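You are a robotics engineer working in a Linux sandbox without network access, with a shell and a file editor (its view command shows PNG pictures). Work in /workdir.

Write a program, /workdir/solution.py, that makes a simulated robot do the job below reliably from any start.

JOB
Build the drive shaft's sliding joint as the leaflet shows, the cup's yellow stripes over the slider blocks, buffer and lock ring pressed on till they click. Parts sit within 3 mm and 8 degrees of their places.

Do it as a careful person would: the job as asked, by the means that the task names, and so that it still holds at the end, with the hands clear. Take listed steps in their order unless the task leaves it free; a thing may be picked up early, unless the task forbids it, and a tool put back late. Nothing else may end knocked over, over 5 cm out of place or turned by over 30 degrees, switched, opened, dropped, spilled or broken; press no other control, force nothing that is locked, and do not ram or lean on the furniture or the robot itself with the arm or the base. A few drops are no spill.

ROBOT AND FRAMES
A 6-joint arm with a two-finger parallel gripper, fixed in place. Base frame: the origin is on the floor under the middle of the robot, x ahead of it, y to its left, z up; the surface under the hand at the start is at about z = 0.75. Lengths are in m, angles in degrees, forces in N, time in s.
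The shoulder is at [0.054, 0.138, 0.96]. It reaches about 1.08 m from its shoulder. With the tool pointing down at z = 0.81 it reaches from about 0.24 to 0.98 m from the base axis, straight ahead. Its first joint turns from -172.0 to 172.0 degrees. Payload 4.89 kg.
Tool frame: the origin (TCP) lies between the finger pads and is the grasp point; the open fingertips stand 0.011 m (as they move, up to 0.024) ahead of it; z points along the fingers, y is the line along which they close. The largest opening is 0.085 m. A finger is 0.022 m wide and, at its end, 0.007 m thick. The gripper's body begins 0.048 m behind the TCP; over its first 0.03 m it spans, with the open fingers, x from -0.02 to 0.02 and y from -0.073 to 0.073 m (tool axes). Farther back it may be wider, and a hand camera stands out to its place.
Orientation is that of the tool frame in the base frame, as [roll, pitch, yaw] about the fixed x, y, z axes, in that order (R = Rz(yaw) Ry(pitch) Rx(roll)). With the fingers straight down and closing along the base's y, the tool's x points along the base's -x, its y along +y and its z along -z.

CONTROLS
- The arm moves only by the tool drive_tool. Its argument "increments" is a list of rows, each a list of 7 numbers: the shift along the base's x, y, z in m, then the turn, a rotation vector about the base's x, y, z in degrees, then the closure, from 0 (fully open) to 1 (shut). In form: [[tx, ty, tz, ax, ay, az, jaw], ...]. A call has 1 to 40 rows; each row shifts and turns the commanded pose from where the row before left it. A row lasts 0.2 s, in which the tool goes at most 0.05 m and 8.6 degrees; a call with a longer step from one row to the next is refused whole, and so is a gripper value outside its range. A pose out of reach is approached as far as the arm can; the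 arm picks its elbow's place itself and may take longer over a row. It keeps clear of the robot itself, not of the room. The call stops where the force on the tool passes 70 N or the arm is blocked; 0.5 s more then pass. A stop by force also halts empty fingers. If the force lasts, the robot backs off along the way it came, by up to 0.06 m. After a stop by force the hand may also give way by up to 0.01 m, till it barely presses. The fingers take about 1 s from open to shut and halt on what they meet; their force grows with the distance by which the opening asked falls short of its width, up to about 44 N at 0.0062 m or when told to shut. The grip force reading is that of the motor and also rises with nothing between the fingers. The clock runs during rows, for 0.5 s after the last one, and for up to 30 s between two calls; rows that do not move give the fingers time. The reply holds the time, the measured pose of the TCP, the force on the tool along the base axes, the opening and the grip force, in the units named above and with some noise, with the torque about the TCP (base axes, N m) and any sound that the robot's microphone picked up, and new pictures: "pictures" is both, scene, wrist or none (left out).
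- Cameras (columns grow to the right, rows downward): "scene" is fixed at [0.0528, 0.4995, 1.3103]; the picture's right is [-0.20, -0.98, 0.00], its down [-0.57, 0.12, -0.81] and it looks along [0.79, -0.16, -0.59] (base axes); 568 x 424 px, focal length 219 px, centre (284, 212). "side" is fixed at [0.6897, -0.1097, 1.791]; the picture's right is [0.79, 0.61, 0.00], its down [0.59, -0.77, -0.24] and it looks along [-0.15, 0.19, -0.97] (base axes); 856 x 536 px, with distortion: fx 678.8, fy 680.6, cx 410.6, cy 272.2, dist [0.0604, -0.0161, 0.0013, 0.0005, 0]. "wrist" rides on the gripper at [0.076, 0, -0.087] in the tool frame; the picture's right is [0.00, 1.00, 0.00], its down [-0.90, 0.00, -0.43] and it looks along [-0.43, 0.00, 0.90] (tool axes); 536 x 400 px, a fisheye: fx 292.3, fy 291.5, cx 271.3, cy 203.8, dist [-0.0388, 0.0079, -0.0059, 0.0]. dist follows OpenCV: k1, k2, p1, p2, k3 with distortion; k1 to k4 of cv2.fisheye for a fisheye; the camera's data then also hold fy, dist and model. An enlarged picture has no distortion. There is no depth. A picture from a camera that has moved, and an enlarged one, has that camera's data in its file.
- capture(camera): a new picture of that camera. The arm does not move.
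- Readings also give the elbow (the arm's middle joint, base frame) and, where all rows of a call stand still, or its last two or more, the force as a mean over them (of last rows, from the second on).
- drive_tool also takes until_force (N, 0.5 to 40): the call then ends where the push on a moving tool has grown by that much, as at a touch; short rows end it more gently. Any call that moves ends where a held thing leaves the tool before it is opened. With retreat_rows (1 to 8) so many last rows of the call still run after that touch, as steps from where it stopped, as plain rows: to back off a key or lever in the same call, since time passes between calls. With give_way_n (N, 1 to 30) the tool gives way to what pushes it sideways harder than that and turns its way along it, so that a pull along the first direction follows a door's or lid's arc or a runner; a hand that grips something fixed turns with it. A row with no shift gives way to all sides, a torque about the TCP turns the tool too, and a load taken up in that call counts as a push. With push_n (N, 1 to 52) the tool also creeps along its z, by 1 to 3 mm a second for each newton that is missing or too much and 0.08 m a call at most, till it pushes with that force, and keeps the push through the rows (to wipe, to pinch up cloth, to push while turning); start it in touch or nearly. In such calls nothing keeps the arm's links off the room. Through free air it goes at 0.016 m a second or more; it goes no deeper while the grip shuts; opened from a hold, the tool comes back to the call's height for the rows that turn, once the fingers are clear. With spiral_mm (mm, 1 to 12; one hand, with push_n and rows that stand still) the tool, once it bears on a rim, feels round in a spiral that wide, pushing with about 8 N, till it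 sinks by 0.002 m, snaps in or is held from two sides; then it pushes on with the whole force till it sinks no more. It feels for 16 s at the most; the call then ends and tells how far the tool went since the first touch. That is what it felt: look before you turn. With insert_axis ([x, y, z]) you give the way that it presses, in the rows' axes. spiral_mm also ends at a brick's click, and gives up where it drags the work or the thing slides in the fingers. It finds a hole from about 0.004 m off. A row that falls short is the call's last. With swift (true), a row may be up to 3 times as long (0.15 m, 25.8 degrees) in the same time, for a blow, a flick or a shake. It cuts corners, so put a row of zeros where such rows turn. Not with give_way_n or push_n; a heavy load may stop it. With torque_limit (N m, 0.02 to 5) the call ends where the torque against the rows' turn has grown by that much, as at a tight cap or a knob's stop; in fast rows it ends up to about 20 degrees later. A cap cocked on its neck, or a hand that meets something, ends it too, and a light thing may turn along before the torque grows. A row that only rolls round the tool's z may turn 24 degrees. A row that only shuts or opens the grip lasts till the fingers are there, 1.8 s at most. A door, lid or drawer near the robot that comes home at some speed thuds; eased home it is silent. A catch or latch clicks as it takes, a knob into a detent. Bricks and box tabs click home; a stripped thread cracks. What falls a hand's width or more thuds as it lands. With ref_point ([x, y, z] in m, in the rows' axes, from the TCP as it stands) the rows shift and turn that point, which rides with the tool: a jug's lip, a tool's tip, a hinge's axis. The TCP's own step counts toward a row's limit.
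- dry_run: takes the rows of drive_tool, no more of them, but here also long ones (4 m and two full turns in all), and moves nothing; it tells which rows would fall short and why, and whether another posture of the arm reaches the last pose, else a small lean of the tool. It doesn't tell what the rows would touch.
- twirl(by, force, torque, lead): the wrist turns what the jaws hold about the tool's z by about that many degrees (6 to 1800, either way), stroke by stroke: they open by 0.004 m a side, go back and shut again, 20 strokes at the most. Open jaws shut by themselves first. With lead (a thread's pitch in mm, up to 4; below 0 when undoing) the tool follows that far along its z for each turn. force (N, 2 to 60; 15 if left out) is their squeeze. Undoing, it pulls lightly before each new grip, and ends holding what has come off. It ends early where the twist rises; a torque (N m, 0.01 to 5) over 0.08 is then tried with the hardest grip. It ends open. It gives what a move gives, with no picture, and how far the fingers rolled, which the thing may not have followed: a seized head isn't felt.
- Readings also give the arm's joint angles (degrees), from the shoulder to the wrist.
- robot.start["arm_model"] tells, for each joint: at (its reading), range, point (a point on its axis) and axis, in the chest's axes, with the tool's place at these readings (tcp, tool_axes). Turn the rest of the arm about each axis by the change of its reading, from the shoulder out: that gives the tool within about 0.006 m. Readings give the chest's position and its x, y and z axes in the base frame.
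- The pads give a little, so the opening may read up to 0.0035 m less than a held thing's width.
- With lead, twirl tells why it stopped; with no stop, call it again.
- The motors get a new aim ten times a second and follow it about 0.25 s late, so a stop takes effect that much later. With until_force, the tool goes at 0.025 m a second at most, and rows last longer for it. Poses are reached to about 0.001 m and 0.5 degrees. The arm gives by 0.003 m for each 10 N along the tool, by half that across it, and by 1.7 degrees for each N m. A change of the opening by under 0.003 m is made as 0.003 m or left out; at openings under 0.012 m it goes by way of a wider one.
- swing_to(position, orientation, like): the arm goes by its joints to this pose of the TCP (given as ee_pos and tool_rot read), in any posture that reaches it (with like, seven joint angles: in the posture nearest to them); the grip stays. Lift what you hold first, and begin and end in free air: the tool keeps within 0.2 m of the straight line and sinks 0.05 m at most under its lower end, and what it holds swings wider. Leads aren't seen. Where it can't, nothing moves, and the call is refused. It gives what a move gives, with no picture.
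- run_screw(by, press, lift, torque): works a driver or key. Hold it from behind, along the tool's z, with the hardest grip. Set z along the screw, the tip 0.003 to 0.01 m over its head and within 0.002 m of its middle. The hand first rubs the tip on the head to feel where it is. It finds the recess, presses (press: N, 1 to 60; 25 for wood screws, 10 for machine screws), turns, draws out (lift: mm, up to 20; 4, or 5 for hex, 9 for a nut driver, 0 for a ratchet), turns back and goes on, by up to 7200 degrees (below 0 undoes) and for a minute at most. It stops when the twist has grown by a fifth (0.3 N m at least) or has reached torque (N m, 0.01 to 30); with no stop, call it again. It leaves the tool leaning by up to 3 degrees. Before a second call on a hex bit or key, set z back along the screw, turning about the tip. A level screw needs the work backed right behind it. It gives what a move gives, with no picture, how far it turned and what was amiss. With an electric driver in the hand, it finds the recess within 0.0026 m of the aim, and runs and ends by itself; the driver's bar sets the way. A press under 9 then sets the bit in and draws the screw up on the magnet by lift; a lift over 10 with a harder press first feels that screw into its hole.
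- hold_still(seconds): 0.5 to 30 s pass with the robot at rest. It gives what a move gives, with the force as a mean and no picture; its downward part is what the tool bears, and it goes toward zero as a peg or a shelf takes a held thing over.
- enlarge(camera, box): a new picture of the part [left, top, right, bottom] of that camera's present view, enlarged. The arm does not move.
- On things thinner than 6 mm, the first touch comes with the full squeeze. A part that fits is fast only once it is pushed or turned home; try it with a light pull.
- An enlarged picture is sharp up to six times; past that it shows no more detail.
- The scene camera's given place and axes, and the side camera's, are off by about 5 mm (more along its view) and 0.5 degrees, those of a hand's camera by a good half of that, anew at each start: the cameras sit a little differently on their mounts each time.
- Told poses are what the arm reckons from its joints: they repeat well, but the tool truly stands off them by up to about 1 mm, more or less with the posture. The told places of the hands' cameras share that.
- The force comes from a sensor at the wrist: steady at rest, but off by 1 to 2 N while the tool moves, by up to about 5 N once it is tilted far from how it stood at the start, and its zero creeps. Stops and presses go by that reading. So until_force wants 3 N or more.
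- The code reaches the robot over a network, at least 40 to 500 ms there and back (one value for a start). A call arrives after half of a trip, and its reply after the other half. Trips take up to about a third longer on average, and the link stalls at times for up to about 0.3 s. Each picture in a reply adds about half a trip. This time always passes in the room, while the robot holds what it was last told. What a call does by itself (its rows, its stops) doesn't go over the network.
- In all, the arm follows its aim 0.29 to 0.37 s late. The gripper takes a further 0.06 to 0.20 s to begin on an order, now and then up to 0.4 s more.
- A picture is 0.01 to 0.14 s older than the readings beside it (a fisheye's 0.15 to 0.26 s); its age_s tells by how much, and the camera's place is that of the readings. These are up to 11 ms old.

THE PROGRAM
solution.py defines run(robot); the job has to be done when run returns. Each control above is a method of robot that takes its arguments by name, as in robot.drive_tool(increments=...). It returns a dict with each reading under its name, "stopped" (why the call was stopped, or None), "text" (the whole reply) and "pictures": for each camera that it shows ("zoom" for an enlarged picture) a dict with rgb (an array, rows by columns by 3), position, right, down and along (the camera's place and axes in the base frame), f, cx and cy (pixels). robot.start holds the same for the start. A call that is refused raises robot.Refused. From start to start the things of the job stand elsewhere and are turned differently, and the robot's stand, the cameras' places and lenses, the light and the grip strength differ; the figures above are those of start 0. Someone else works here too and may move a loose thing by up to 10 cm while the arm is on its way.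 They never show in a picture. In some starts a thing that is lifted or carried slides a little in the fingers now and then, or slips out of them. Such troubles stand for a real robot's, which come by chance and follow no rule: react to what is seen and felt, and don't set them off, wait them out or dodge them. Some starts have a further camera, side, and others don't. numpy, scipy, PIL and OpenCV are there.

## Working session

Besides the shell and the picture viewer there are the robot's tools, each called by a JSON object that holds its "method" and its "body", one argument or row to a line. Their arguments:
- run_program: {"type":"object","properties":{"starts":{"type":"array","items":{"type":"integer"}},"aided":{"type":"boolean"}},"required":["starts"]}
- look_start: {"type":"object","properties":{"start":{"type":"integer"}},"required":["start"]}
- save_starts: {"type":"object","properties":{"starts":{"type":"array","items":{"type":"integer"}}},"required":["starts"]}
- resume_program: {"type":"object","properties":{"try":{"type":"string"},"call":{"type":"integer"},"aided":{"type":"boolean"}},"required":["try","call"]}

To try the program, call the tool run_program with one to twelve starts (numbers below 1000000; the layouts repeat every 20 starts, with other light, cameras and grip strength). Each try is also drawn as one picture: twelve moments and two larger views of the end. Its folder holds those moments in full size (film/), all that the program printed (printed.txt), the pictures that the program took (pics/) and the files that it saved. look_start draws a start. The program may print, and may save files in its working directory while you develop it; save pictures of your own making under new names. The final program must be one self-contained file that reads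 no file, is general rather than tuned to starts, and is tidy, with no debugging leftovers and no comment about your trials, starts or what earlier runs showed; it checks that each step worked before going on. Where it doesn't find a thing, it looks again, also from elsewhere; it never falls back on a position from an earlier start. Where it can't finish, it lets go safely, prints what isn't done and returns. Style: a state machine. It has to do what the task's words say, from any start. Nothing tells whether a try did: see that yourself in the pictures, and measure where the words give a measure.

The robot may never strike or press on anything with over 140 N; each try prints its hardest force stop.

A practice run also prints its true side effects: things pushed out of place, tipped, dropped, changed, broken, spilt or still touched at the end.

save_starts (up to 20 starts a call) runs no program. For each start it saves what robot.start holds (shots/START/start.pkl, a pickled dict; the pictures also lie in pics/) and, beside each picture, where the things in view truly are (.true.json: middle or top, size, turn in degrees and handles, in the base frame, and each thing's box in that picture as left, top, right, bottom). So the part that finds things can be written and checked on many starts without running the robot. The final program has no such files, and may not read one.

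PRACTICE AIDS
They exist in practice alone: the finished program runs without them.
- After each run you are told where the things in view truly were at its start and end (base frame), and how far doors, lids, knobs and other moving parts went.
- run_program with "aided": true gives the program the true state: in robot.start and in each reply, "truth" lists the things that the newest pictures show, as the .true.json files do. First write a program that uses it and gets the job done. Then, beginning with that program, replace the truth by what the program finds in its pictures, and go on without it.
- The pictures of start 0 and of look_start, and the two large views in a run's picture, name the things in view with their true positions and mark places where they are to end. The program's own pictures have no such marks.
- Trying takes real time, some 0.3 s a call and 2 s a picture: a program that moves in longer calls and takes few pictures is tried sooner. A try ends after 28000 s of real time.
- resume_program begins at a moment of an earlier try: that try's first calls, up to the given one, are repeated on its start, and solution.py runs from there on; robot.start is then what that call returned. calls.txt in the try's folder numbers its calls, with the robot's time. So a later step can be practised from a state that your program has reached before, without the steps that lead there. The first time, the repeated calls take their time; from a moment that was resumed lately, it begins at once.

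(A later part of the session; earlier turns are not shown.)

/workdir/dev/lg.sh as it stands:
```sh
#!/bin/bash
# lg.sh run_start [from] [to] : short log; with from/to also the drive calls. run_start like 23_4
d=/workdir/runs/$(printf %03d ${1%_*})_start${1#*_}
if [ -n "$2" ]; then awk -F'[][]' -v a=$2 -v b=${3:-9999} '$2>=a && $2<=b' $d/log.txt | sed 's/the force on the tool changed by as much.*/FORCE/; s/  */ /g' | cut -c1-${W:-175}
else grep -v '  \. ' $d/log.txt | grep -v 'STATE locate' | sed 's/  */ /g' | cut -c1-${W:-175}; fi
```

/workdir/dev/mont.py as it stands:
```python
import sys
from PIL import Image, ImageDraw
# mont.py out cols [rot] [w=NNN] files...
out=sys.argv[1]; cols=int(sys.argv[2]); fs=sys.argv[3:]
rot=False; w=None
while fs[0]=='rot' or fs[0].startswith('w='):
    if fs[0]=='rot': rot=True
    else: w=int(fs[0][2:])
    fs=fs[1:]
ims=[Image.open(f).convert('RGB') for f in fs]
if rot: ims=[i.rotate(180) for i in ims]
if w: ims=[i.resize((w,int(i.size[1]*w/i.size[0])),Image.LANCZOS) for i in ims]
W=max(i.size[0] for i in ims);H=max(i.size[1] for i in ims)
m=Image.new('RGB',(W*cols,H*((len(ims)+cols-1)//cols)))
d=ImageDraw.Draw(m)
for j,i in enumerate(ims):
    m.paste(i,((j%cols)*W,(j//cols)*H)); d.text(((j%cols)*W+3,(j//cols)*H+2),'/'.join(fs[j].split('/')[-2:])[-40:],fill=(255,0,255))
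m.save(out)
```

```bash
cd /workdir && for d in runs/032_start* runs/033_start*; do echo "== $d"; awk '/STATE pick boot/{f=1} /STATE check boot/{f=0} f' $d/log.txt | grep -E 'grip<pick|travel<seat_part|rest<advance|fit .*meas|TROUBLE|feel<advance' | head -9 | sed 's/the force on the tool changed by as much.*/FORCE/; s/  */ /g; s/\[[-0-9., ]*\] F/F/' | cut -c1-170; done
```

```text
== runs/032_start10
[74] TROUBLE Setback the boot has moved
[88] . grip<pick [138.7 142.4 56.3] F [ 0.6 -0.2 2.1] w51.6 g5 
[89] fit o021_boot_meas q 0.45 p [720.5 222.5 774.9] moved [-1.1 0.1 0. ] rot [ 0. -0. -0.] err [1.5, -0.5, -0.1] yaw -175 tilt 0
[90] . follow<travel<seat_part [ -2.2 -0.7 208.2] F [ 0.6 0.2 -0.4] w51.6 g5 
[91] fit o022_boot_meas q 0.49 p [578.6 79.5 926.5] moved [0.9 0.3 0. ] rot [ 0. -0. 0.] err [-0.4, -0.5, 0.5] yaw 175 tilt 0
[91] fit o023_boot_meas q 0.62 p [580.3 79.2 925.6] moved [-0.6 -0.1 1.4] rot [ 0. -0.6 -0. ] err [1.3, -0.8, -0.4] yaw 175 tilt 0
[93] . rest<advance<lower<seat_part [ -2.1 -0.8 201.3] F [ 0.8 0. -0.1] w51.6 g5 
[94] . feel<advance<lower<seat_part [ -1.9 -0.6 187.2] F [ 0.3 -0.4 0.1] w58.0 g26 !! stopped in row 10: FORCE
[96] . feel<advance<lower<seat_part [ -1.7 -0.9 184.1] F [1.3 0.3 0.9] w59.2 g39 !! stopped in row 4: FORCE
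== runs/032_start7
[80] . grip<pick [ -8.5 158.6 55.3] F [-0.2 -0.5 2.9] w51.4 g4 
[81] fit o018_boot_meas q 0.57 p [570. 189. 775.3] moved [0.8 0. 0. ] rot [-0. 0. -0.] err [-1.0, 0.0, 0.3] yaw 92 tilt 0
[82] . follow<travel<seat_part [ 2. -0.2 208.2] F [0.4 0.1 0.1] w51.4 g4 
[83] fit o019_boot_meas q 0.39 p [581.3 30.9 928.2] moved [-0.9 0.3 0. ] rot [ 0. 0. -0.] err [-0.7, 0.9, 1.2] yaw 72 tilt 0
[83] fit o020_boot_meas q 0.71 p [582.6 30.7 926.5] moved [-2.6 0.1 1.7] rot [-0. -0.8 -0. ] err [0.6, 0.7, -0.5] yaw 72 tilt 0
[85] . rest<advance<lower<seat_part [ -0.2 -0.3 201.5] F [ 0.7 -0.1 0. ] w51.4 g4 
[86] . feel<advance<lower<seat_part [ -0.2 -0.7 186.1] F [ 0.3 -0.3 -0.4] w58.4 g33 !! stopped in row 10: FORCE
[88] . feel<advance<lower<seat_part [ -0.2 -0.4 109.8] F [1. 0.2 0.3] w59.2 g42 !! stopped in row 38: FORCE
== runs/033_start11
[78] . grip<pick [165.1 307.6 53.2] F [0.6 0.3 1. ] w53.6 g15 !! stopped in row 3: the held thing left the tool; the commanded pose is now the measured one
[79] fit o018_boot_meas q 0.46 p [744.5 289.8 774.5] moved [-0.6 2.3 0. ] rot [ 0. 0. -0.] err [-1.5, 1.8, -0.5] yaw 127 tilt 0
[80] . follow<travel<seat_part [ -0.4 0.8 204.9] F [ 0.5 -0.2 0.4] w49.6 g7 
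[81] fit o019_boot_meas q 0.36 p [583.5 -17.9 926.1] moved [-4.1 1.1 -0. ] rot [-0. 0. -0.] err [3.5, 1.1, -5.9] yaw 110 tilt 0
[81] fit o020_boot_meas q 0.64 p [581. -18.8 930.3] moved [-1.6 0.2 -4.1] rot [ 0. -0.1 0. ] err [1.0, 0.2, -1.7] yaw 110 tilt 0
[85] . rest<advance<lower<seat_part [ -1.3 -0.3 192.9] F [ 0.5 0.7 -0.7] w49.6 g6 
[85] TROUBLE Setback the boot slipped out of the fingers
[94] . grip<pick [ -0.5 2.5 176.5] F [ 0.3 -3.2 1.9] w58.8 g40 
[96] . rest<advance<set_down [ -12.6 -130.8 66.1] F [ 0.4 0.1 -0.2] w58.8 g40 
== runs/033_start12
[78] . grip<pick [-184.1 30.1 54.1] F [-0.1 0.3 2.3] w51.7 g5 
[79] fit o018_boot_meas q 0.45 p [545.7 60.1 775.1] moved [0.2 0.6 0. ] rot [0. 0. 0.] err [-0.3, 0.1, 0.1] yaw 96 tilt 0
[80] . follow<travel<seat_part [ 0.8 -0.6 205.6] F [ 0. -0. -0.] w51.3 g5 
[81] fit o019_boot_meas q 0.47 p [730.8 29.8 926.6] moved [-0. 0.5 0. ] rot [0. 0. 0.] err [-1.2, 0.8, 0.6] yaw 87 tilt 0
[84] . rest<advance<lower<seat_part [ 0.1 -0.2 197.4] F [-0.2 -0. 0.1] w51.3 g4 
[85] . feel<advance<lower<seat_part [ 0.2 -0.2 184.2] F [-0.3 0.6 0. ] w58.5 g33 !! stopped in row 9: FORCE
[87] . feel<advance<lower<seat_part [ 0.4 0.2 108.8] F [-0.6 0.4 3.1] w59.2 g38 
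== runs/033_start13
[77] . grip<pick [-76.8 -84.9 52.2] F [-0.3 0.2 2.2] w51.5 g4 !! stopped in row 3: the held thing left the tool; the commanded pose is now the measured one
[78] fit o016_boot_meas q 0.47 p [603. -55.2 774.2] moved [ 0.3 -0.4 0. ] rot [0. 0. 0.] err [-1.0, -0.2, -0.8] yaw -48 tilt 0
[79] . follow<travel<seat_part [ 0.8 -0.4 204.3] F [ 0. -0. -0.3] w48.3 g6 
[80] fit o017_boot_meas q 0.45 p [678.5 29.2 926.3] moved [ 2.2 -0.3 0. ] rot [-0. -0. -0.] err [-2.5, -0.8, 1.3] yaw -38 tilt 0
[80] fit o018_boot_meas q 0.66 p [680.6 29.5 924.3] moved [-1.2 -0. 2. ] rot [-0. -3.3 -0. ] err [-0.4, -0.5, -0.7] yaw -38 tilt 0
[82] . rest<advance<lower<seat_part [ 3. 0.4 198.3] F [-0.1 0.3 -0.2] w48.3 g6 
[82] TROUBLE Setback the boot slipped out of the fingers
[96] . grip<pick [ 93.5 -68.3 33.7] F [-0. -0.2 4.1] w51.5 g5 
[98] . rest<advance<set_down [104.5 84.4 57.8] F [ 0. 0.5 -1.2] w51.2 g3 
== runs/033_start14
[80] . grip<pick [ 33.4 249.9 52.3] F [-0.4 0.1 2.2] w51.7 g14 !! stopped in row 3: the held thing left the tool; the commanded pose is now the measured one
[81] fit o018_boot_meas q 0.40 p [664.1 428.9 774.6] moved [ 0.4 -0.4 -0. ] rot [ 0. -0. 0.] err [0.1, -1.1, -0.4] yaw -162 tilt 0
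[82] . follow<travel<seat_part [ 0.8 -0.1 204.6] F [ 0. 0.1 -0.2] w49.6 g6 
[83] fit o019_boot_meas q 0.41 p [630.9 180.5 926.9] moved [-0.5 0.7 0. ] rot [-0. 0. -0.] err [-0.1, 0.5, 0.9] yaw 157 tilt 0
[85] . rest<advance<lower<seat_part [ 0.5 -0.2 196.8] F [-0.1 -0.1 -0.1] w49.6 g6 
[85] TROUBLE Setback the boot slipped out of the fingers
[99] . grip<pick [129.2 57.8 37.2] F [-2.2 -0.7 3.7] w50.0 g6 
[99] TROUBLE Setback the fingers missed the boot
[108] TROUBLE Setback the boot is not where it was
== runs/033_start15
[77] . grip<pick [89.2 27.5 55. ] F [-0.2 -0.3 1.8] w52.0 g5 
[78] fit o018_boot_meas q 0.56 p [668.9 6.2 774.6] moved [ 0.1 -0.2 0. ] rot [-0. 0. -0.] err [-1.1, -0.8, -0.4] yaw 60 tilt 0
[79] . follow<travel<seat_part [ -0.3 -0.2 207.3] F [-0.4 -0.6 -0.3] w52.0 g4 
[80] fit o019_boot_meas q 0.49 p [579.1 -21.5 926.9] moved [ 0.3 -0. -0. ] rot [-0. -0. -0.] err [-0.9, -1.5, -0.1] yaw 90 tilt 0
[82] . rest<advance<lower<seat_part [ -0.5 -0.1 199.1] F [-0.6 -0.4 -0.3] w52.0 g4 
[83] . feel<advance<lower<seat_part [ 0.1 0.1 184.7] F [ 0.4 -1.2 -0.1] w58.4 g28 !! stopped in row 10: FORCE
[85] . feel<advance<lower<seat_part [ -0.2 -0.1 109.3] F [-1.3 0. 1.6] w59.5 g41 
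== runs/033_start16
[77] . grip<pick [-169.7 66.4 54.8] F [-0.8 0.5 3.6] w51.5 g4 
[78] fit o018_boot_meas q 0.54 p [459.7 195.7 775.5] moved [ 0.3 -0. 0. ] rot [-0. -0. -0.] err [-1.3, -0.3, 0.5] yaw 130 tilt 0
[79] . follow<travel<seat_part [ 1.7 0.6 207.2] F [-0.6 0.6 -0.2] w51.1 g3 
[80] fit o019_boot_meas q 0.53 p [631.3 130.8 927.9] moved [0. 0. 0.] rot [-0. -0. -0.] err [-1.7, -0.2, 0.9] yaw 100 tilt 0
[83] . rest<advance<lower<seat_part [ 0.4 0.6 198.6] F [ 0. 0.4 -0. ] w51.5 g3 
[84] . feel<advance<lower<seat_part [ 0.8 0.3 186.2] F [-0.2 0.7 -0.5] w58.3 g25 !! stopped in row 9: FORCE
[86] . feel<advance<lower<seat_part [ 0.6 0.3 182.8] F [0.1 0.5 0.2] w59.0 g39 !! stopped in row 4: FORCE
[89] . feel<advance<lower<seat_part [ 0.3 0.2 173.4] F [-0.2 0.3 -0.5] w59.0 g39 !! stopped in row 5: FORCE
[91] . feel<advance<lower<seat_part [ 0.6 0.2 110. ] F [-0.3 0.6 0. ] w59.0 g38 
== runs/033_start17
[78] . grip<pick [-137.8 98.6 54.7] F [ 0.3 -0.4 1.8] w51.2 g4 
[79] fit o016_boot_meas q 0.64 p [540.9 278.2 774.6] moved [0.8 0.1 0. ] rot [-0. 0. -0.] err [-1.1, -0.8, -0.4] yaw -4 tilt 0
[80] . follow<travel<seat_part [ 1.2 0.8 206.3] F [ 0.2 -0.1 -0.9] w51.2 g4 
[81] fit o017_boot_meas q 0.56 p [680.1 181. 926.2] moved [0. 0.1 0. ] rot [ 0. 0. -0.] err [-1.9, -0.0, 0.2] yaw -34 tilt 0
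[85] . rest<advance<lower<seat_part [ 0.5 0.1 198.2] F [ 0.3 -0.2 -0.9] w51.2 g4 
[86] . feel<advance<lower<seat_part [ 0.5 0.1 117.9] F [ 0.4 0.2 -1. ] w59.2 g42 
[87] . feel<advance<lower<seat_part [ 0.7 0.1 109.5] F [ 0.2 -0.1 -0.3] w59.2 g43 !! stopped in row 6: FORCE
== runs/033_start18
[78] . grip<pick [ 76.9 -141.1 54.6] F [-1.1 0.5 3.5] w52.1 g5 
[79] fit o018_boot_meas q 0.50 p [707.9 -10.7 774.4] moved [-0.3 0.5 0. ] rot [ 0. 0. -0.] err [-0.1, 0.3, -0.6] yaw -17 tilt 0
[80] . follow<travel<seat_part [ -1.3 1.3 206.5] F [ 0.1 0.3 -0.3] w51.6 g4 
[81] fit o019_boot_meas q 0.53 p [629.5 131.5 926.3] moved [0.1 0.4 0. ] rot [0. 0. 0.] err [-0.5, 0.5, -0.7] yaw -17 tilt 0
[84] . rest<advance<lower<seat_part [ -1.2 0.3 198.4] F [ 0.2 0.1 -0.3] w51.6 g4 
[85] . feel<advance<lower<seat_part [ -0.9 0.3 183.9] F [-0.1 -0.1 0. ] w58.8 g30 !! stopped in row 10: FORCE
[87] . feel<advance<lower<seat_part [ -1. 0.1 109. ] F [-1.1 -0.1 3.1] w59.3 g40 
== runs/033_start19
[78] . grip<pick [-195. 28.9 52.7] F [-0.7 -0.2 3.5] w51.2 g4 !! stopped in row 3: the held thing left the tool; the commanded pose is now the measured one
[79] fit o018_boot_meas q 0.54 p [434.3 108.3 774.7] moved [ 0.9 -0.2 0. ] rot [0. 0. 0.] err [-1.7, -0.7, -0.3] yaw 99 tilt 0
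[80] . follow<travel<seat_part [ 0.6 -0.3 204.4] F [-0.2 -0.6 0.1] w51.2 g3 
[81] fit o019_boot_meas q 0.54 p [629.8 79.7 926.4] moved [ 0. -0.1 0. ] rot [0. 0. 0.] err [-1.2, -0.3, 0.4] yaw 79 tilt 0
[83] . rest<advance<lower<seat_part [ 0.7 -0.5 196.1] F [-0.3 -0.3 0.4] w51.2 g4 
[84] . feel<advance<lower<seat_part [ 0.9 -0.2 183.2] F [0.1 0.4 0.1] w58.0 g25 !! stopped in row 9: FORCE
[86] . feel<advance<lower<seat_part [ 0.6 0. 171.2] F [ 0.1 -0.1 -0.2] w59.2 g38 !! stopped in row 9: FORCE
[88] . feel<advance<lower<seat_part [ 0.7 -0.1 107. ] F [-0.4 -0.1 1.3] w59.2 g37 
== runs/033_start2
[78] . grip<pick [-25.7 411.4 53.4] F [-0.2 -0.1 1.8] w51.2 g4 
[79] fit o016_boot_meas q 0.48 p [ 775.3 -150.8 774.6] moved [ 0.5 -0.2 0. ] rot [-0. 0. -0.] err [-0.7, -0.8, -0.4] yaw 131 tilt 0
[80] . follow<travel<seat_part [ -0.4 -0.6 208.5] F [-0.5 -0.1 -1.2] w51.2 g4 
[81] . follow<travel<seat_part [ -0.5 -0.8 205.3] F [-0.3 -0.2 -1. ] w51.2 g3 
[82] fit o017_boot_meas q 0.52 p [ 501.3 -459.5 926.5] moved [0.2 0.1 0. ] rot [ 0. -0. 0.] err [-0.7, 0.5, 0.5] yaw 46 tilt 0
[86] . rest<advance<lower<seat_part [ 0.1 0.1 197.9] F [-0.4 -0.5 -0.9] w51.2 g3 
[87] . feel<advance<lower<seat_part [ 0.6 -0.2 183.9] F [-0.4 -0.4 -0.9] w58.3 g31 !! stopped in row 10: FORCE
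[89] . feel<advance<lower<seat_part [ 0.3 0.1 181.3] F [-0.3 -0.5 -0.9] w59.2 g43 !! stopped in row 3: FORCE
[91] . feel<advance<lower<seat_part [ 0.1 -0.3 108.4] F [-0.7 0.4 1.9] w59.2 g43 
== runs/033_start8
[79] . grip<pick [-170.9 104.8 55.2] F [-0. -0.3 3.1] w52.1 g4 
[80] fit o018_boot_meas q 0.43 p [508.5 234.8 774.5] moved [0.7 0.4 0. ] rot [0. 0. 0.] err [-1.5, -1.2, -0.5] yaw 167 tilt 0
[81] . follow<travel<seat_part [ 1.2 -0.3 207.8] F [ 0.2 0.1 -0.4] w51.5 g4 
[82] fit o019_boot_meas q 0.49 p [680.2 129.5 927.1] moved [0. 0.3 0. ] rot [ 0. -0. 0.] err [-1.8, -0.5, 0.1] yaw 136 tilt 0
[85] . rest<advance<lower<seat_part [ 1.2 -0.2 199.2] F [0.1 0.4 0.3] w51.5 g3 
[86] . feel<advance<lower<seat_part [ 1.1 -0.2 184.5] F [ 0.1 0.5 -0.8] w58.7 g33 !! stopped in row 10: FORCE
[88] . feel<advance<lower<seat_part [ 1.2 -0.1 110.6] F [-0.1 -0.1 1.1] w59.1 g36 !! stopped in row 38: FORCE
== runs/033_start9
[77] . grip<pick [-129.2 34.5 54.3] F [0. 0.1 4.4] w52.1 g5 
[78] fit o018_boot_meas q 0.50 p [450.2 63.7 774.9] moved [ 0.1 -0.4 0. ] rot [-0. 0. 0.] err [-0.8, -0.3, -0.1] yaw 178 tilt 0
[79] . follow<travel<seat_part [ 0.8 0.4 206.2] F [ 0.1 -0.2 0.3] w51.7 g4 
[80] fit o019_boot_meas q 0.53 p [580.2 30.1 926.8] moved [ 0. -0.1 0. ] rot [0. 0. 0.] err [-0.8, -0.9, -0.2] yaw 168 tilt 0
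[83] . rest<advance<lower<seat_part [ 1. -0.5 198. ] F [-0.1 -0.3 -0.3] w51.7 g5 
[84] . feel<advance<lower<seat_part [ 1.7 -0.3 185. ] F [-0.1 -0.1 0.1] w51.7 g4 !! stopped in row 9: FORCE
[86] . feel<advance<lower<seat_part [ 1.5 -0.3 181.9] F [-0.2 0.2 -0.6] w58.7 g34 !! stopped in row 4: FORCE
[88] . feel<advance<lower<seat_part [ 1.6 -0.4 108.8] F [-0.3 -0.3 1.1] w59.3 g36 
```

```bash
cd /workdir && cat runs/03[23]_start*/log.txt | grep -oE 'w[0-9.]+ g-?[0-9]+' | awk '{w=substr($1,2)+0; g=substr($2,2)+0; if (g>=1 && g<=3) c[int(w/5)*5" g"g]++} END{for(k in c) print k, c[k]}' | sort -n; W=200 dev/lg.sh 33_11 100 175 | grep -v 'shift<\|follow<move'
```

```text
0 g1 1
15 g1 12
15 g2 10
15 g3 1
20 g1 26
20 g2 18
20 g3 2
35 g3 1
40 g2 5
40 g3 3
50 g3 14
[101] . grip<let_go<set_down [ -12.6 -130.8 55.7] [-179.9, 0.0, 149.9] F [0.9 0. 0.9] w67.6 g0 
[102] STATE locate boot t226 cpu14
[103] . follow<travel<overlook<locate [ -35.7 -130.7 333.3] [-180.0, 0.2, -179.9] F [ 1.1 0.5 -0.2] w85.2 g0 
[105] . follow<travel<search<locate [ -52.7 -117.4 250.3] [180.0, 0.1, 163.5] F [0.7 0.3 0.2] w85.2 g0 
[106] fit o022_boot_exam q 0.85 p [ 566.6 -153.1 774.6] moved [-2.9 -3.2 0. ] rot [-0. -0. -0.] err [-0.4, -0.1, -0.4] yaw 82 tilt 0
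[106] fit o023_boot_exam q 0.38 p [ 584.5 -162. 776.1] moved [ 58.3 -22.1 1.6] rot [ -0.8 -0.3 153.9] err [17.5, -9.0, 1.1] yaw 82 tilt 0
[106] fit o024_boot_exam q 0.20 p [ 574.1 -156.1 775.2] moved [ 5.5 -6.2 0.7] rot [0.2 2.2 0. ] err [7.1, -3.1, 0.2] yaw 82 tilt 0
[106] STATE approach boot t234 cpu15
[107] . follow<travel<approach [ -12.8 -132.6 113.1] [180.0, 0.0, 159.8] F [ 0.9 0.8 -0.6] w69.2 g0 
[108] fit o025_boot_exam q 0.65 p [ 566.7 -152.7 774.4] moved [ 0.1 0.4 -0.2] rot [-0. 0. 0.] err [-0.3, 0.3, -0.6] yaw 82 tilt 0
[108] fit o026_boot_exam q 0.29 p [ 576.6 -157.9 776. ] moved [ 51.6 -17.4 1.2] rot [ 0.5 0.3 146.4] err [9.6, -4.9, 1.0] yaw 82 tilt 0
[108] fit o027_boot_exam q 0.20 p [ 573.2 -156.8 776.1] moved [ 5.8 -3.4 1.5] rot [-0.8 -1.9 -0. ] err [6.2, -3.8, 1.1] yaw 82 tilt 0
[108] STATE pick boot t239 cpu16
[112] fit o028_boot_conf q 0.00 p [ 562.8 -152.5 774.4] moved [-3.9 0.2 -0. ] rot [0. 0. 0.] err [19.8, 105.5, -0.6] yaw 78 tilt 0
[112] TROUBLE Setback the boot has moved
[112] STATE recover boot t246 cpu16
[113] . rest<recover [ -13.5 -133.4 96.6] [180.0, 0.0, 159.8] F [1.4 0.3 0.5] w69.2 g0 
[114] . grip<recover [ -13.5 -133.4 96.6] [180.0, 0.0, 159.8] F [1.4 0.3 0.5] w77.2 g0 
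[115] STATE locate boot t252 cpu16
[116] . follow<travel<overlook<locate [ -35.8 -132. 332.8] [180.0, 0.1, 179.8] F [ 1.1 -0.1 -0.3] w85.2 g0 
[118] . follow<travel<search<locate [ -72.4 -217.2 249.8] [-179.9, -0.2, 151.8] F [ 0.7 -0.1 0.5] w85.2 g0 
[119] fit o029_boot_exam q 0.87 p [ 542.5 -257.6 774.6] moved [-3.2 1.4 0. ] rot [-0. -0. 0.] err [-0.5, 0.4, -0.4] yaw 78 tilt 0
[119] fit o030_boot_exam q 0.37 p [ 556.2 -269.9 776.3] moved [ 50. -25.7 0.6] rot [ 2.7 -1.6 138. ] err [13.2, -11.9, 1.3] yaw 78 tilt 0
[119] fit o031_boot_exam q 0.26 p [ 551.6 -260.3 774.9] moved [ 6. -1.5 0.4] rot [ 0.6 0.1 -0. ] err [8.6, -2.3, -0.1] yaw 78 tilt 0
[119] STATE approach boot t259 cpu17
[120] . follow<travel<approach [ -36.5 -236.4 112.7] [179.9, 0.2, 150.0] F [ 1. -0.2 0.1] w69.2 g0 
[121] fit o032_boot_exam q 0.67 p [ 542.4 -257.5 774.4] moved [-0. 0.1 -0.1] rot [-0. 0. 0.] err [-0.6, 0.5, -0.6] yaw 78 tilt 0
[121] fit o033_boot_exam q 0.28 p [ 553.2 -261.1 776.1] moved [ 53.3 -14.6 1.3] rot [ 0.3 -0.7 150.4] err [10.2, -3.1, 1.1] yaw 78 tilt 0
[121] fit o034_boot_exam q 0.19 p [ 548.9 -261.2 775.7] moved [ 6.5 -3.1 1.1] rot [-1.3 0.2 -0. ] err [5.9, -3.2, 0.7] yaw 78 tilt 0
[121] STATE pick boot t264 cpu18
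[126] fit o035_boot_conf q 0.65 p [ 542.6 -257.7 774.4] moved [ 0.2 -0.2 -0. ] rot [-0. 0. -0.] err [-0.4, 0.3, -0.6] yaw 78 tilt 0
[127] . feel<pick [ -37.7 -238. 52.4] [179.9, 0.2, 150.0] F [ 0.6 -0.7 0.7] w69.2 g0 
[128] fit o036_boot_conf q 0.57 p [ 543. -257.5 774. ] moved [ 0.5 -0.1 -0.4] rot [-0. 0. 0.] err [-0.0, 0.5, -1.0] yaw 78 tilt 0
[129] . grip<pick [ -37.9 -238.2 54.5] [179.8, 0.3, 150.0] F [-0.3 0.1 3.6] w50.0 g8 
[129] TROUBLE Setback the fingers missed the boot
[129] STATE recover boot t280 cpu18
[130] . rest<recover [ -37.9 -238.2 54.4] [179.8, 0.2, 150.0] F [-0.6 0.4 4.8] w50.0 g7 
[131] . grip<recover [ -37.8 -238.2 54.4] [179.8, 0.2, 150.0] F [ 0.4 -0.1 0.7] w58.4 g0 
[132] STATE locate boot t286 cpu18
[133] . follow<travel<overlook<locate [ -60. -237. 333.2] [-179.8, 0.1, 179.9] F [0.6 0. 0.6] w85.2 g0 
[135] . follow<travel<search<locate [ -85.5 -246.3 250.3] [-179.9, 0.0, 148.4] F [ 1.1 -0.4 -0.1] w85.2 g0 
[136] fit o037_boot_exam q 0.24 p [ 526.1 -290.2 774.6] moved [-5.3 -0.4 0. ] rot [-0. 0. -0.] err [-7.9, -6.2, 0.6] yaw 84 tilt 67
[136] fit o038_boot_exam q 0.79 p [ 534.1 -284.3 772.1] moved [33.4 26.8 -2.7] rot [ 0.1 -0.5 -110.2] err [0.1, -0.3, -1.9] yaw 84 tilt 67
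[136] fit o039_boot_exam q 0.25 p [ 535.7 -294.9 775.3] moved [ 4.4 -5.9 0.7] rot [1.8 0.2 0. ] err [1.7, -10.9, 1.3] yaw 84 tilt 67
[136] STATE approach boot t294 cpu19
[137] . follow<travel<approach [ -50.3 -279.6 93.3] [-180.0, 30.1, -110.5] F [ 0.7 -1.9 -0.5] w69.2 g0 
[138] fit o040_boot_exam q 0.10 p [ 528.4 -297.8 774.2] moved [ -5.7 -13.5 -0.4] rot [-0. -0. 0.] err [-5.6, -13.8, 0.2] yaw 84 tilt 67
[138] fit o041_boot_exam q 0.69 p [ 533.5 -283.3 774.4] moved [30.1 22.1 -0.6] rot [ -0.8 -0.2 -110.6] err [-0.5, 0.7, 0.4] yaw 84 tilt 67
[138] fit o042_boot_exam q 0.36 p [ 532.2 -286.1 774.1] moved [-1.7 -1.3 -0.4] rot [-1.2 0.4 -0. ] err [-1.8, -2.1, 0.1] yaw 84 tilt 67
[138] STATE pick boot t301 cpu20
[143] . feel<pick [ -50.6 -278.4 36.5] [-180.0, 30.1, -110.5] F [ 0.7 -1.9 -1. ] w69.2 g0 
[144] . grip<pick [ -51.1 -278.8 36.8] [-179.9, 30.1, -110.5] F [ 0.5 -2.1 0.5] w50.4 g8 !! stopped in row 3: the held thing left the tool; the commanded pose is now the measured one
[144] TROUBLE Setback the fingers missed the boot
[144] STATE recover boot t315 cpu20
[145] . rest<recover [ -51.1 -279.1 37.2] [-180.0, 30.1, -110.5] F [ 0.7 -1.9 0.3] w50.8 g8 
[146] . grip<recover [ -51.4 -279.2 37.5] [-180.0, 30.1, -110.5] F [ 0.9 -1.3 -0. ] w58.8 g0 
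[147] STATE locate boot t321 cpu20
[148] . follow<travel<overlook<locate [ -69.5 -263.9 333.8] [180.0, 0.0, -179.8] F [ 0.5 -0.1 0.5] w85.2 g0 
[150] . follow<travel<search<locate [ -88.7 -257.9 250.8] [180.0, 0.0, 147.2] F [ 0.6 -0.1 0.4] w85.2 g0 
[151] fit o043_boot_exam q 0.26 p [ 523. -301.3 774.5] moved [-4.8 0. -0. ] rot [-0. 0. -0.] err [-8.0, -6.3, 0.5] yaw 83 tilt 67
[151] fit o044_boot_exam q 0.79 p [ 531.2 -295.5 772. ] moved [34.3 27. -2.8] rot [ 0.2 -0.6 -110.9] err [0.2, -0.5, -2.0] yaw 83 tilt 67
[151] fit o045_boot_exam q 0.23 p [ 531.7 -305.9 775.2] moved [ 4.2 -5.1 0.7] rot [ 1.4 0.6 -0. ] err [0.7, -10.9, 1.2] yaw 83 tilt 67
[151] STATE approach boot t330 cpu21
[152] . follow<travel<approach [ -54. -291.4 94.1] [-180.0, 30.1, -111.1] F [ 0.4 -0.7 -0.3] w69.2 g0 
[153] fit o046_boot_exam q 0.18 p [ 526.5 -309.5 774.1] moved [ -4.7 -14. -0.5] rot [-0. -0. 0.] err [-4.5, -14.5, 0.1] yaw 83 tilt 67
[153] fit o047_boot_exam q 0.65 p [ 530.6 -294.6 774. ] moved [30.2 22.1 -0.9] rot [ -0.2 -0.8 -110.7] err [-0.4, 0.4, -0.0] yaw 83 tilt 67
[153] fit o048_boot_exam q 0.35 p [ 529.1 -297.3 773.8] moved [-2.4 -1.4 -0.7] rot [-0.9 -0.6 0. ] err [-1.9, -2.3, -0.2] yaw 83 tilt 67
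[153] STATE pick boot t336 cpu22
[155] . feel<pick [ -54.4 -290.6 35.8] [179.9, 30.1, -111.1] F [ 0.7 -2.1 -0.3] w69.2 g0 
[156] . grip<pick [ -54.4 -291.1 36.7] [-180.0, 30.1, -111.1] F [ 0.3 -2.1 2.6] w49.6 g8 
[156] TROUBLE Setback the fingers missed the boot
[156] STATE recover boot t345 cpu22
[157] . rest<recover [ -54.4 -291.2 36.7] [-180.0, 30.1, -111.1] F [ 0.3 -2. 4.2] w49.6 g8 
[158] . grip<recover [ -54.5 -291.2 36.7] [-180.0, 30.1, -111.1] F [ 0.5 -2.1 -0. ] w58.0 g0 
[159] STATE locate boot t351 cpu22
[160] . follow<travel<overlook<locate [ -72.5 -274.7 333.7] [179.9, 0.0, -179.9] F [ 0.2 0.4 -0.6] w85.2 g0 
[162] . follow<travel<search<locate [ -83.3 -239.6 250.9] [180.0, 0.0, 149.4] F [0.7 0. 0.3] w85.2 g0 
[163] fit o049_boot_exam q 0.82 p [ 532.3 -285.4 774.6] moved [-2.5 -3.2 -0. ] rot [-0. -0. 0.] err [-0.7, 0.6, -0.4] yaw 77 tilt 0
[163] fit o050_boot_exam q 0.33 p [ 547. -298.1 776.2] moved [ 52.2 -30.5 1.3] rot [ 0.6 -0.1 139.7] err [14.0, -12.1, 1.2] yaw 77 tilt 0
[163] fit o051_boot_exam q 0.26 p [ 540.8 -288.4 775.3] moved [ 6.3 -5.9 0.8] rot [-0.7 0.8 -0. ] err [7.8, -2.4, 0.3] yaw 77 tilt 0
[163] STATE approach boot t359 cpu23
[164] . follow<travel<approach [ -46.5 -265.3 113.4] [-179.8, 0.1, 149.9] F [0.3 0.2 0.3] w69.2 g0 
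[165] fit o052_boot_exam q 0.66 p [ 532.8 -285.3 774.4] moved [ 0.5 0.1 -0.1] rot [-0. 0. 0.] err [-0.2, 0.7, -0.6] yaw 77 tilt 0
[165] fit o053_boot_exam q 0.28 p [ 541.6 -291.8 776.2] moved [ 49.4 -21.3 1.5] rot [ -0. 0.2 139.4] err [8.6, -5.8, 1.2] yaw 77 tilt 0
[165] fit o054_boot_exam q 0.17 p [ 539. -288.6 776.4] moved [ 6.6 -2.7 1.8] rot [-1.2 -0.4 -0. ] err [6.0, -2.6, 1.4] yaw 77 tilt 0
[165] STATE pick boot t364 cpu24
[167] fit o055_boot_conf q 0.66 p [ 532.2 -285. 774.4] moved [-0.6 0.2 -0. ] rot [-0. 0. 0.] err [-0.8, 1.0, -0.6] yaw 77 tilt 0
[168] . feel<pick [ -46.7 -265.3 52.6] [-179.8, 0.1, 149.9] F [0.8 0.4 0.6] w69.2 g0 
[169] fit o056_boot_conf q 0.55 p [ 532.8 -285.2 774.2] moved [-0. 0.1 -0.3] rot [-0. 0. 0.] err [-0.2, 0.8, -0.8] yaw 77 tilt 0
[170] . grip<pick [ -46.8 -265.2 52.9] [-179.8, 0.1, 149.9] F [0.2 1.2 2.1] w55.6 g17 !! stopped in row 3: the held thing left the tool; the commanded pose is now the measured one
[171] fit o057_boot_meas q 0.37 p [ 533.6 -282.8 774.4] moved [ 0.5 2.5 -0. ] rot [ 0. -0. 0.] err [0.6, 2.2, -0.6] yaw 77 tilt 0
[171] STATE seat_part boot t375 cpu24
[172] . follow<travel<seat_part [ 1.2 -1.2 205.3] [-179.6, 0.2, -180.0] F [ 1. 0.7 -0.1] w49.2 g7 
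[173] fit o058_boot_meas q 0.49 p [578.8 -21.1 926.8] moved [1.8 0. 0. ] rot [ 0. -0. 0.] err [-2.2, -0.1, 0.8] yaw 107 tilt 0
[173] fit o059_boot_meas q 0.61 p [581.4 -21. 924.7] moved [-1.5 0.2 2.1] rot [-0. -1.9 0. ] err [0.4, -0.0, -1.3] yaw 107 tilt 0
[175] . rest<advance<lower<seat_part [ 0.8 -0.2 199. ] [-179.7, -1.7, 180.0] F [ 0.9 1. -0.5] w49.2 g7 
[175] TROUBLE Setback the boot slipped out of the fingers
[175] STATE recover boot t387 cpu24
```

```bash
cd /workdir && W=200 dev/lg.sh 33_16 | sed -n '/STATE approach right/,$p' | head -60; ls runs/033_start16 | head -80; ls runs/033_start16/film
```

```text
[158] STATE approach right slider block t377 cpu16
[160] fit o036_block_exam q 0.90 p [732.3 116.6 759.1] moved [ 0.2 -0.3 0. ] rot [-0. -0. 20.7] err [0.3, -0.4, 1.1] yaw 20 tilt 0
[160] STATE pick right slider block t383 cpu17
[162] fit o037_block_conf q 0.80 p [732.2 116.8 759. ] moved [-0.1 0.2 -0.1] rot [-0. -0. -0.9] err [0.2, -0.2, 1.0] yaw 20 tilt 0
[163] TROUBLE Setback something is in the way at the right slider block
[163] STATE recover right slider block t389 cpu17
[166] STATE approach right slider block t395 cpu17
[168] fit o038_block_exam q 0.88 p [732.3 116.8 759.1] moved [-0. 0.2 0.1] rot [ 0. -0. 20.9] err [0.3, -0.2, 1.1] yaw 20 tilt 0
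[168] STATE pick right slider block t398 cpu17
[171] fit o039_block_conf q 0.80 p [732.3 116.7 759. ] moved [ 0. -0.1 -0.1] rot [-0. -0. -1.4] err [0.3, -0.3, 1.0] yaw 20 tilt 0
[172] TROUBLE Setback something is in the way at the right slider block
[172] STATE recover right slider block t406 cpu18
[175] STATE approach right slider block t412 cpu18
[177] fit o040_block_exam q 0.92 p [732.4 117. 759.1] moved [0.1 0.2 0.1] rot [ 0. -0. 21.] err [0.4, -0.0, 1.1] yaw 20 tilt 0
[177] STATE pick right slider block t414 cpu18
[179] fit o041_block_conf q 0.80 p [732.3 116.7 759. ] moved [-0.1 -0.3 -0.2] rot [-0. -0. -1.] err [0.3, -0.3, 1.0] yaw 20 tilt 0
[180] TROUBLE Setback something is in the way at the right slider block
[180] STATE recover right slider block t421 cpu18
[183] STATE approach right slider block t427 cpu18
[185] fit o042_block_exam q 0.89 p [732.2 116.9 759.2] moved [-0.2 -0. 0.1] rot [ 0. -0. 21.] err [0.2, -0.1, 1.2] yaw 20 tilt 0
[185] STATE pick right slider block t430 cpu18
[187] fit o043_block_conf q 0.82 p [732.5 117. 759. ] moved [ 0.3 0.1 -0.1] rot [-0. -0. -1.1] err [0.5, 0.0, 1.0] yaw 20 tilt 0
[188] TROUBLE Setback something is in the way at the right slider block
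[188] STATE recover right slider block t436 cpu19
[191] STATE approach right slider block t442 cpu19
[193] fit o044_block_exam q 0.94 p [732.2 116.9 759. ] moved [-0. -0. -0.] rot [ 0. -0. 20.6] err [0.2, -0.1, 1.0] yaw 20 tilt 0
[193] STATE pick right slider block t445 cpu19
[195] fit o045_block_conf q 0.81 p [732.8 116.8 759. ] moved [ 0.6 -0.1 -0.1] rot [-0. -0. -1.5] err [0.8, -0.2, 1.0] yaw 20 tilt 0
[196] TROUBLE Setback something is in the way at the right slider block
[196] STATE recover right slider block t451 cpu19
[199] STATE approach right slider block t458 cpu19
[201] fit o046_block_exam q 0.91 p [732.4 116.9 759. ] moved [ 0.2 0. -0. ] rot [ 0. -0. 20.7] err [0.4, -0.1, 1.0] yaw 20 tilt 0
[201] STATE pick right slider block t460 cpu20
[203] fit o047_block_conf q 0.80 p [732.5 116.9 758.9] moved [ 0.1 -0.1 -0.2] rot [-0. -0. -0.4] err [0.5, -0.1, 0.9] yaw 20 tilt 0
[204] TROUBLE Setback something is in the way at the right slider block
[204] STATE recover right slider block t467 cpu20
[207] STATE approach right slider block t473 cpu20
[209] fit o048_block_exam q 0.92 p [732.4 116.8 759.1] moved [ 0. -0.1 0.1] rot [ 0. -0. 21.1] err [0.4, -0.2, 1.1] yaw 20 tilt 0
[209] STATE pick right slider block t476 cpu20
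[213] fit o049_block_conf q 0.82 p [732.2 116.9 758.9] moved [-0.2 0.1 -0.2] rot [ 0. 0. -0.3] err [0.2, -0.1, 0.9] yaw 20 tilt 0
[214] TROUBLE Setback something is in the way at the right slider block
[214] STATE recover right slider block t486 cpu20
[217] STATE approach right slider block t492 cpu20
[219] fit o050_block_exam q 0.94 p [732.2 116.9 759.2] moved [-0.2 0.1 0.1] rot [ 0. -0. 21.1] err [0.2, -0.1, 1.2] yaw 20 tilt 0
[219] STATE pick right slider block t495 cpu21
[221] fit o051_block_conf q 0.78 p [732.4 116.8 759. ] moved [ 0.2 -0.1 -0.1] rot [-0. 0. -1.7] err [0.4, -0.2, 1.0] yaw 20 tilt 0
[222] TROUBLE Setback something is in the way at the right slider block
[222] STATE recover right slider block t502 cpu21
[225] STATE approach right slider block t508 cpu21
[227] fit o052_block_exam q 0.93 p [732.3 116.5 759.1] moved [ 0.1 -0.3 0. ] rot [-0. -0. 21.1] err [0.3, -0.5, 1.1] yaw 20 tilt 0
[227] STATE pick right slider block t511 cpu21
[229] fit o053_block_conf q 0.81 p [732.6 117. 759. ] moved [ 0.3 0.5 -0.1] rot [-0. -0. -0.9] err [0.6, 0.0, 1.0] yaw 20 tilt 0
[230] TROUBLE Setback something is in the way at the right slider block
[230] STATE give_up right slider block t517 cpu22
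calls.txt
film
film.png
log.txt
map.png
o001_plate_find.jpg
o001_plate_find.pkl
o002_boot_exam.jpg
o002_boot_exam.pkl
o003_pin_exam.jpg
o003_pin_exam.pkl
o004_pin_exam.jpg
o004_pin_exam.pkl
o005_block_exam.jpg
o005_block_exam.pkl
o006_block_exam.jpg
o006_block_exam.pkl
o007_buffer_exam.jpg
o007_buffer_exam.pkl
o008_cup_exam.jpg
o008_cup_exam.pkl
o009_band_exam.jpg
o009_band_exam.pkl
o010_bearing_exam.jpg
o010_bearing_exam.pkl
o011_ring_exam.jpg
o011_ring_exam.pkl
o012_ring_exam.jpg
o012_ring_exam.pkl
o013_ring_exam.jpg
o013_ring_exam.pkl
o014_ring_exam.jpg
o014_ring_exam.pkl
o015_boot_exam.jpg
o015_boot_exam.pkl
o016_boot_conf.jpg
o016_boot_conf.pkl
o017_boot_conf.jpg
o017_boot_conf.pkl
o018_boot_meas.jpg
o018_boot_meas.pkl
o019_boot_meas.jpg
o019_boot_meas.pkl
o020_boot_find.jpg
o020_boot_find.pkl
o021_pin_exam.jpg
o021_pin_exam.pkl
o022_pin_exam.jpg
o022_pin_exam.pkl
o023_pin_conf.jpg
o023_pin_conf.pkl
o024_pin_conf.jpg
o024_pin_conf.pkl
o025_pin_meas.jpg
o025_pin_meas.pkl
o026_pin_meas.jpg
o026_pin_meas.pkl
o027_pin_find.jpg
o027_pin_find.pkl
o028_block_exam.jpg
o028_block_exam.pkl
o029_block_conf.jpg
o029_block_conf.pkl
o030_block_conf.jpg
o030_block_conf.pkl
o031_block_meas.jpg
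o031_block_meas.pkl
o032_block_meas.jpg
o032_block_meas.pkl
o033_block_meas.jpg
o033_block_meas.pkl
o034_block_find.jpg
o034_block_find.pkl
o035_pin_find.jpg
o035_pin_find.pkl
o036_block_exam.jpg
o036_block_exam.pkl
o037_block_conf.jpg
o037_block_conf.pkl
o038_block_exam.jpg
00_0s.png
01_21s.png
02_42s.png
03_67s.png
04_91s.png
05_121s.png
06_162s.png
07_209s.png
08_265s.png
09_340s.png
10_421s.png
11_521s.png
```

```bash
cd /workdir && W=200 dev/lg.sh 33_16 158 182 | grep -v fit; ls runs/033_start16/pics | tail -30; python3 dev/mont.py /tmp/m.png 2 w=640 runs/033_start16/film/10_421s.png runs/033_start16/film/11_521s.png runs/033_start16/o036_block_exam.jpg runs/033_start16/map.png
```

```text
[158] TRUTH [('boot', [0, 0, 79], 100.0, 0), ('pin', [0, 1, 120], 88.0, 11), ('block', [1, 16, 119], 90.0, 0)]
[158] STATE locate right slider block t377 cpu16
[158] STATE approach right slider block t377 cpu16
[159] . follow<travel<approach [ 96.9 -16.3 86.5] [-180.0, 0.0, -160.3] F [ 0.3 0.3 -0. ] w27.4 g0 
[160] STATE pick right slider block t383 cpu17
[161] . follow<move<place<pick [ 96.7 -16. 44.4] [179.9, -0.1, -159.2] F [-0.1 0.8 0.6] w27.4 g0 
[163] . feel<pick [ 96.9 -15.7 43.7] [180.0, -0.1, -159.2] F [-0.4 1.1 0.7] w27.4 g0 !! stopped in row 3: FORCE
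[163] TROUBLE Setback something is in the way at the right slider block
[163] STATE recover right slider block t389 cpu17
[164] . rest<recover [ 97. -15.7 43.9] [180.0, -0.1, -159.2] F [-0.4 1. 0.7] w27.4 g0 
[165] . grip<recover [ 97. -15.3 44.2] [-179.8, -0.1, -159.2] F [-0.3 2.5 1. ] w34.9 g0 
[166] . shift<back_off<recover [ 96.9 -15.7 94. ] [-180.0, -0.1, -159.2] F [-0.2 0.5 -0.1] w35.3 g0 
[166] STATE locate right slider block t395 cpu17
[166] STATE approach right slider block t395 cpu17
[167] . follow<travel<approach [ 97.5 -16.3 86.3] [-180.0, -0.1, -159.2] F [-0. 0.7 0.2] w27.4 g0 
[168] STATE pick right slider block t398 cpu17
[169] . follow<move<place<pick [ 97.6 -16.3 44.5] [-180.0, -0.1, -159.2] F [0.1 0.5 0.6] w27.4 g0 
[170] . shift<place<pick [ 97.4 -15.3 44.5] [-180.0, -0.1, -159.2] F [0. 0.4 0.7] w27.4 g0 
[172] . feel<pick [ 97.5 -14.7 39. ] [-180.0, -0.1, -159.2] F [-0.4 0.6 0.1] w27.4 g0 !! stopped in row 4: FORCE
[172] TROUBLE Setback something is in the way at the right slider block
[172] STATE recover right slider block t406 cpu18
[173] . rest<recover [ 97.6 -14.7 39.2] [-180.0, -0.1, -159.2] F [-0.2 0.6 -0.1] w27.4 g0 
[174] . grip<recover [ 97.4 -14.3 39.5] [-179.8, -0.1, -159.2] F [-0.7 2.1 0.7] w34.9 g0 
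[175] . shift<back_off<recover [ 97.3 -14.6 89.2] [-180.0, -0.1, -159.2] F [ 0. 0.7 -0.1] w35.3 g0 
[175] STATE locate right slider block t412 cpu18
[175] STATE approach right slider block t412 cpu18
[176] . follow<travel<approach [ 97.5 -15.4 86.5] [-180.0, -0.1, -159.2] F [0.2 0.5 0.3] w27.4 g0 
[177] STATE pick right slider block t414 cpu18
[178] . follow<move<place<pick [ 97.3 -15.6 44.3] [-180.0, -0.1, -159.2] F [0.1 0.5 0.3] w27.4 g0 
[180] . feel<pick [ 97.2 -15.4 37. ] [-180.0, -0.1, -159.2] F [-0.3 0.3 0.2] w27.4 g0 !! stopped in row 4: FORCE
[180] TROUBLE Setback something is in the way at the right slider block
[180] STATE recover right slider block t421 cpu18
[181] . rest<recover [ 97.2 -15.4 37.2] [-180.0, -0.1, -159.2] F [-0.1 0.5 0.3] w27.4 g0 
[182] . grip<recover [ 97.1 -15. 37.5] [-179.8, -0.1, -159.2] F [-0.6 2. 0.9] w34.9 g0 
209_zoom.json
209_zoom.png
215_zoom.json
215_zoom.png
217_zoom.json
217_zoom.png
224_zoom.json
224_zoom.png
226_zoom.json
226_zoom.png
233_zoom.json
233_zoom.png
235_zoom.json
235_zoom.png
241_zoom.json
241_zoom.png
243_zoom.json
243_zoom.png
250_zoom.json
250_zoom.png
254_zoom.json
254_zoom.png
261_zoom.json
261_zoom.png
263_zoom.json
263_zoom.png
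269_zoom.json
269_zoom.png
271_zoom.json
271_zoom.png
```

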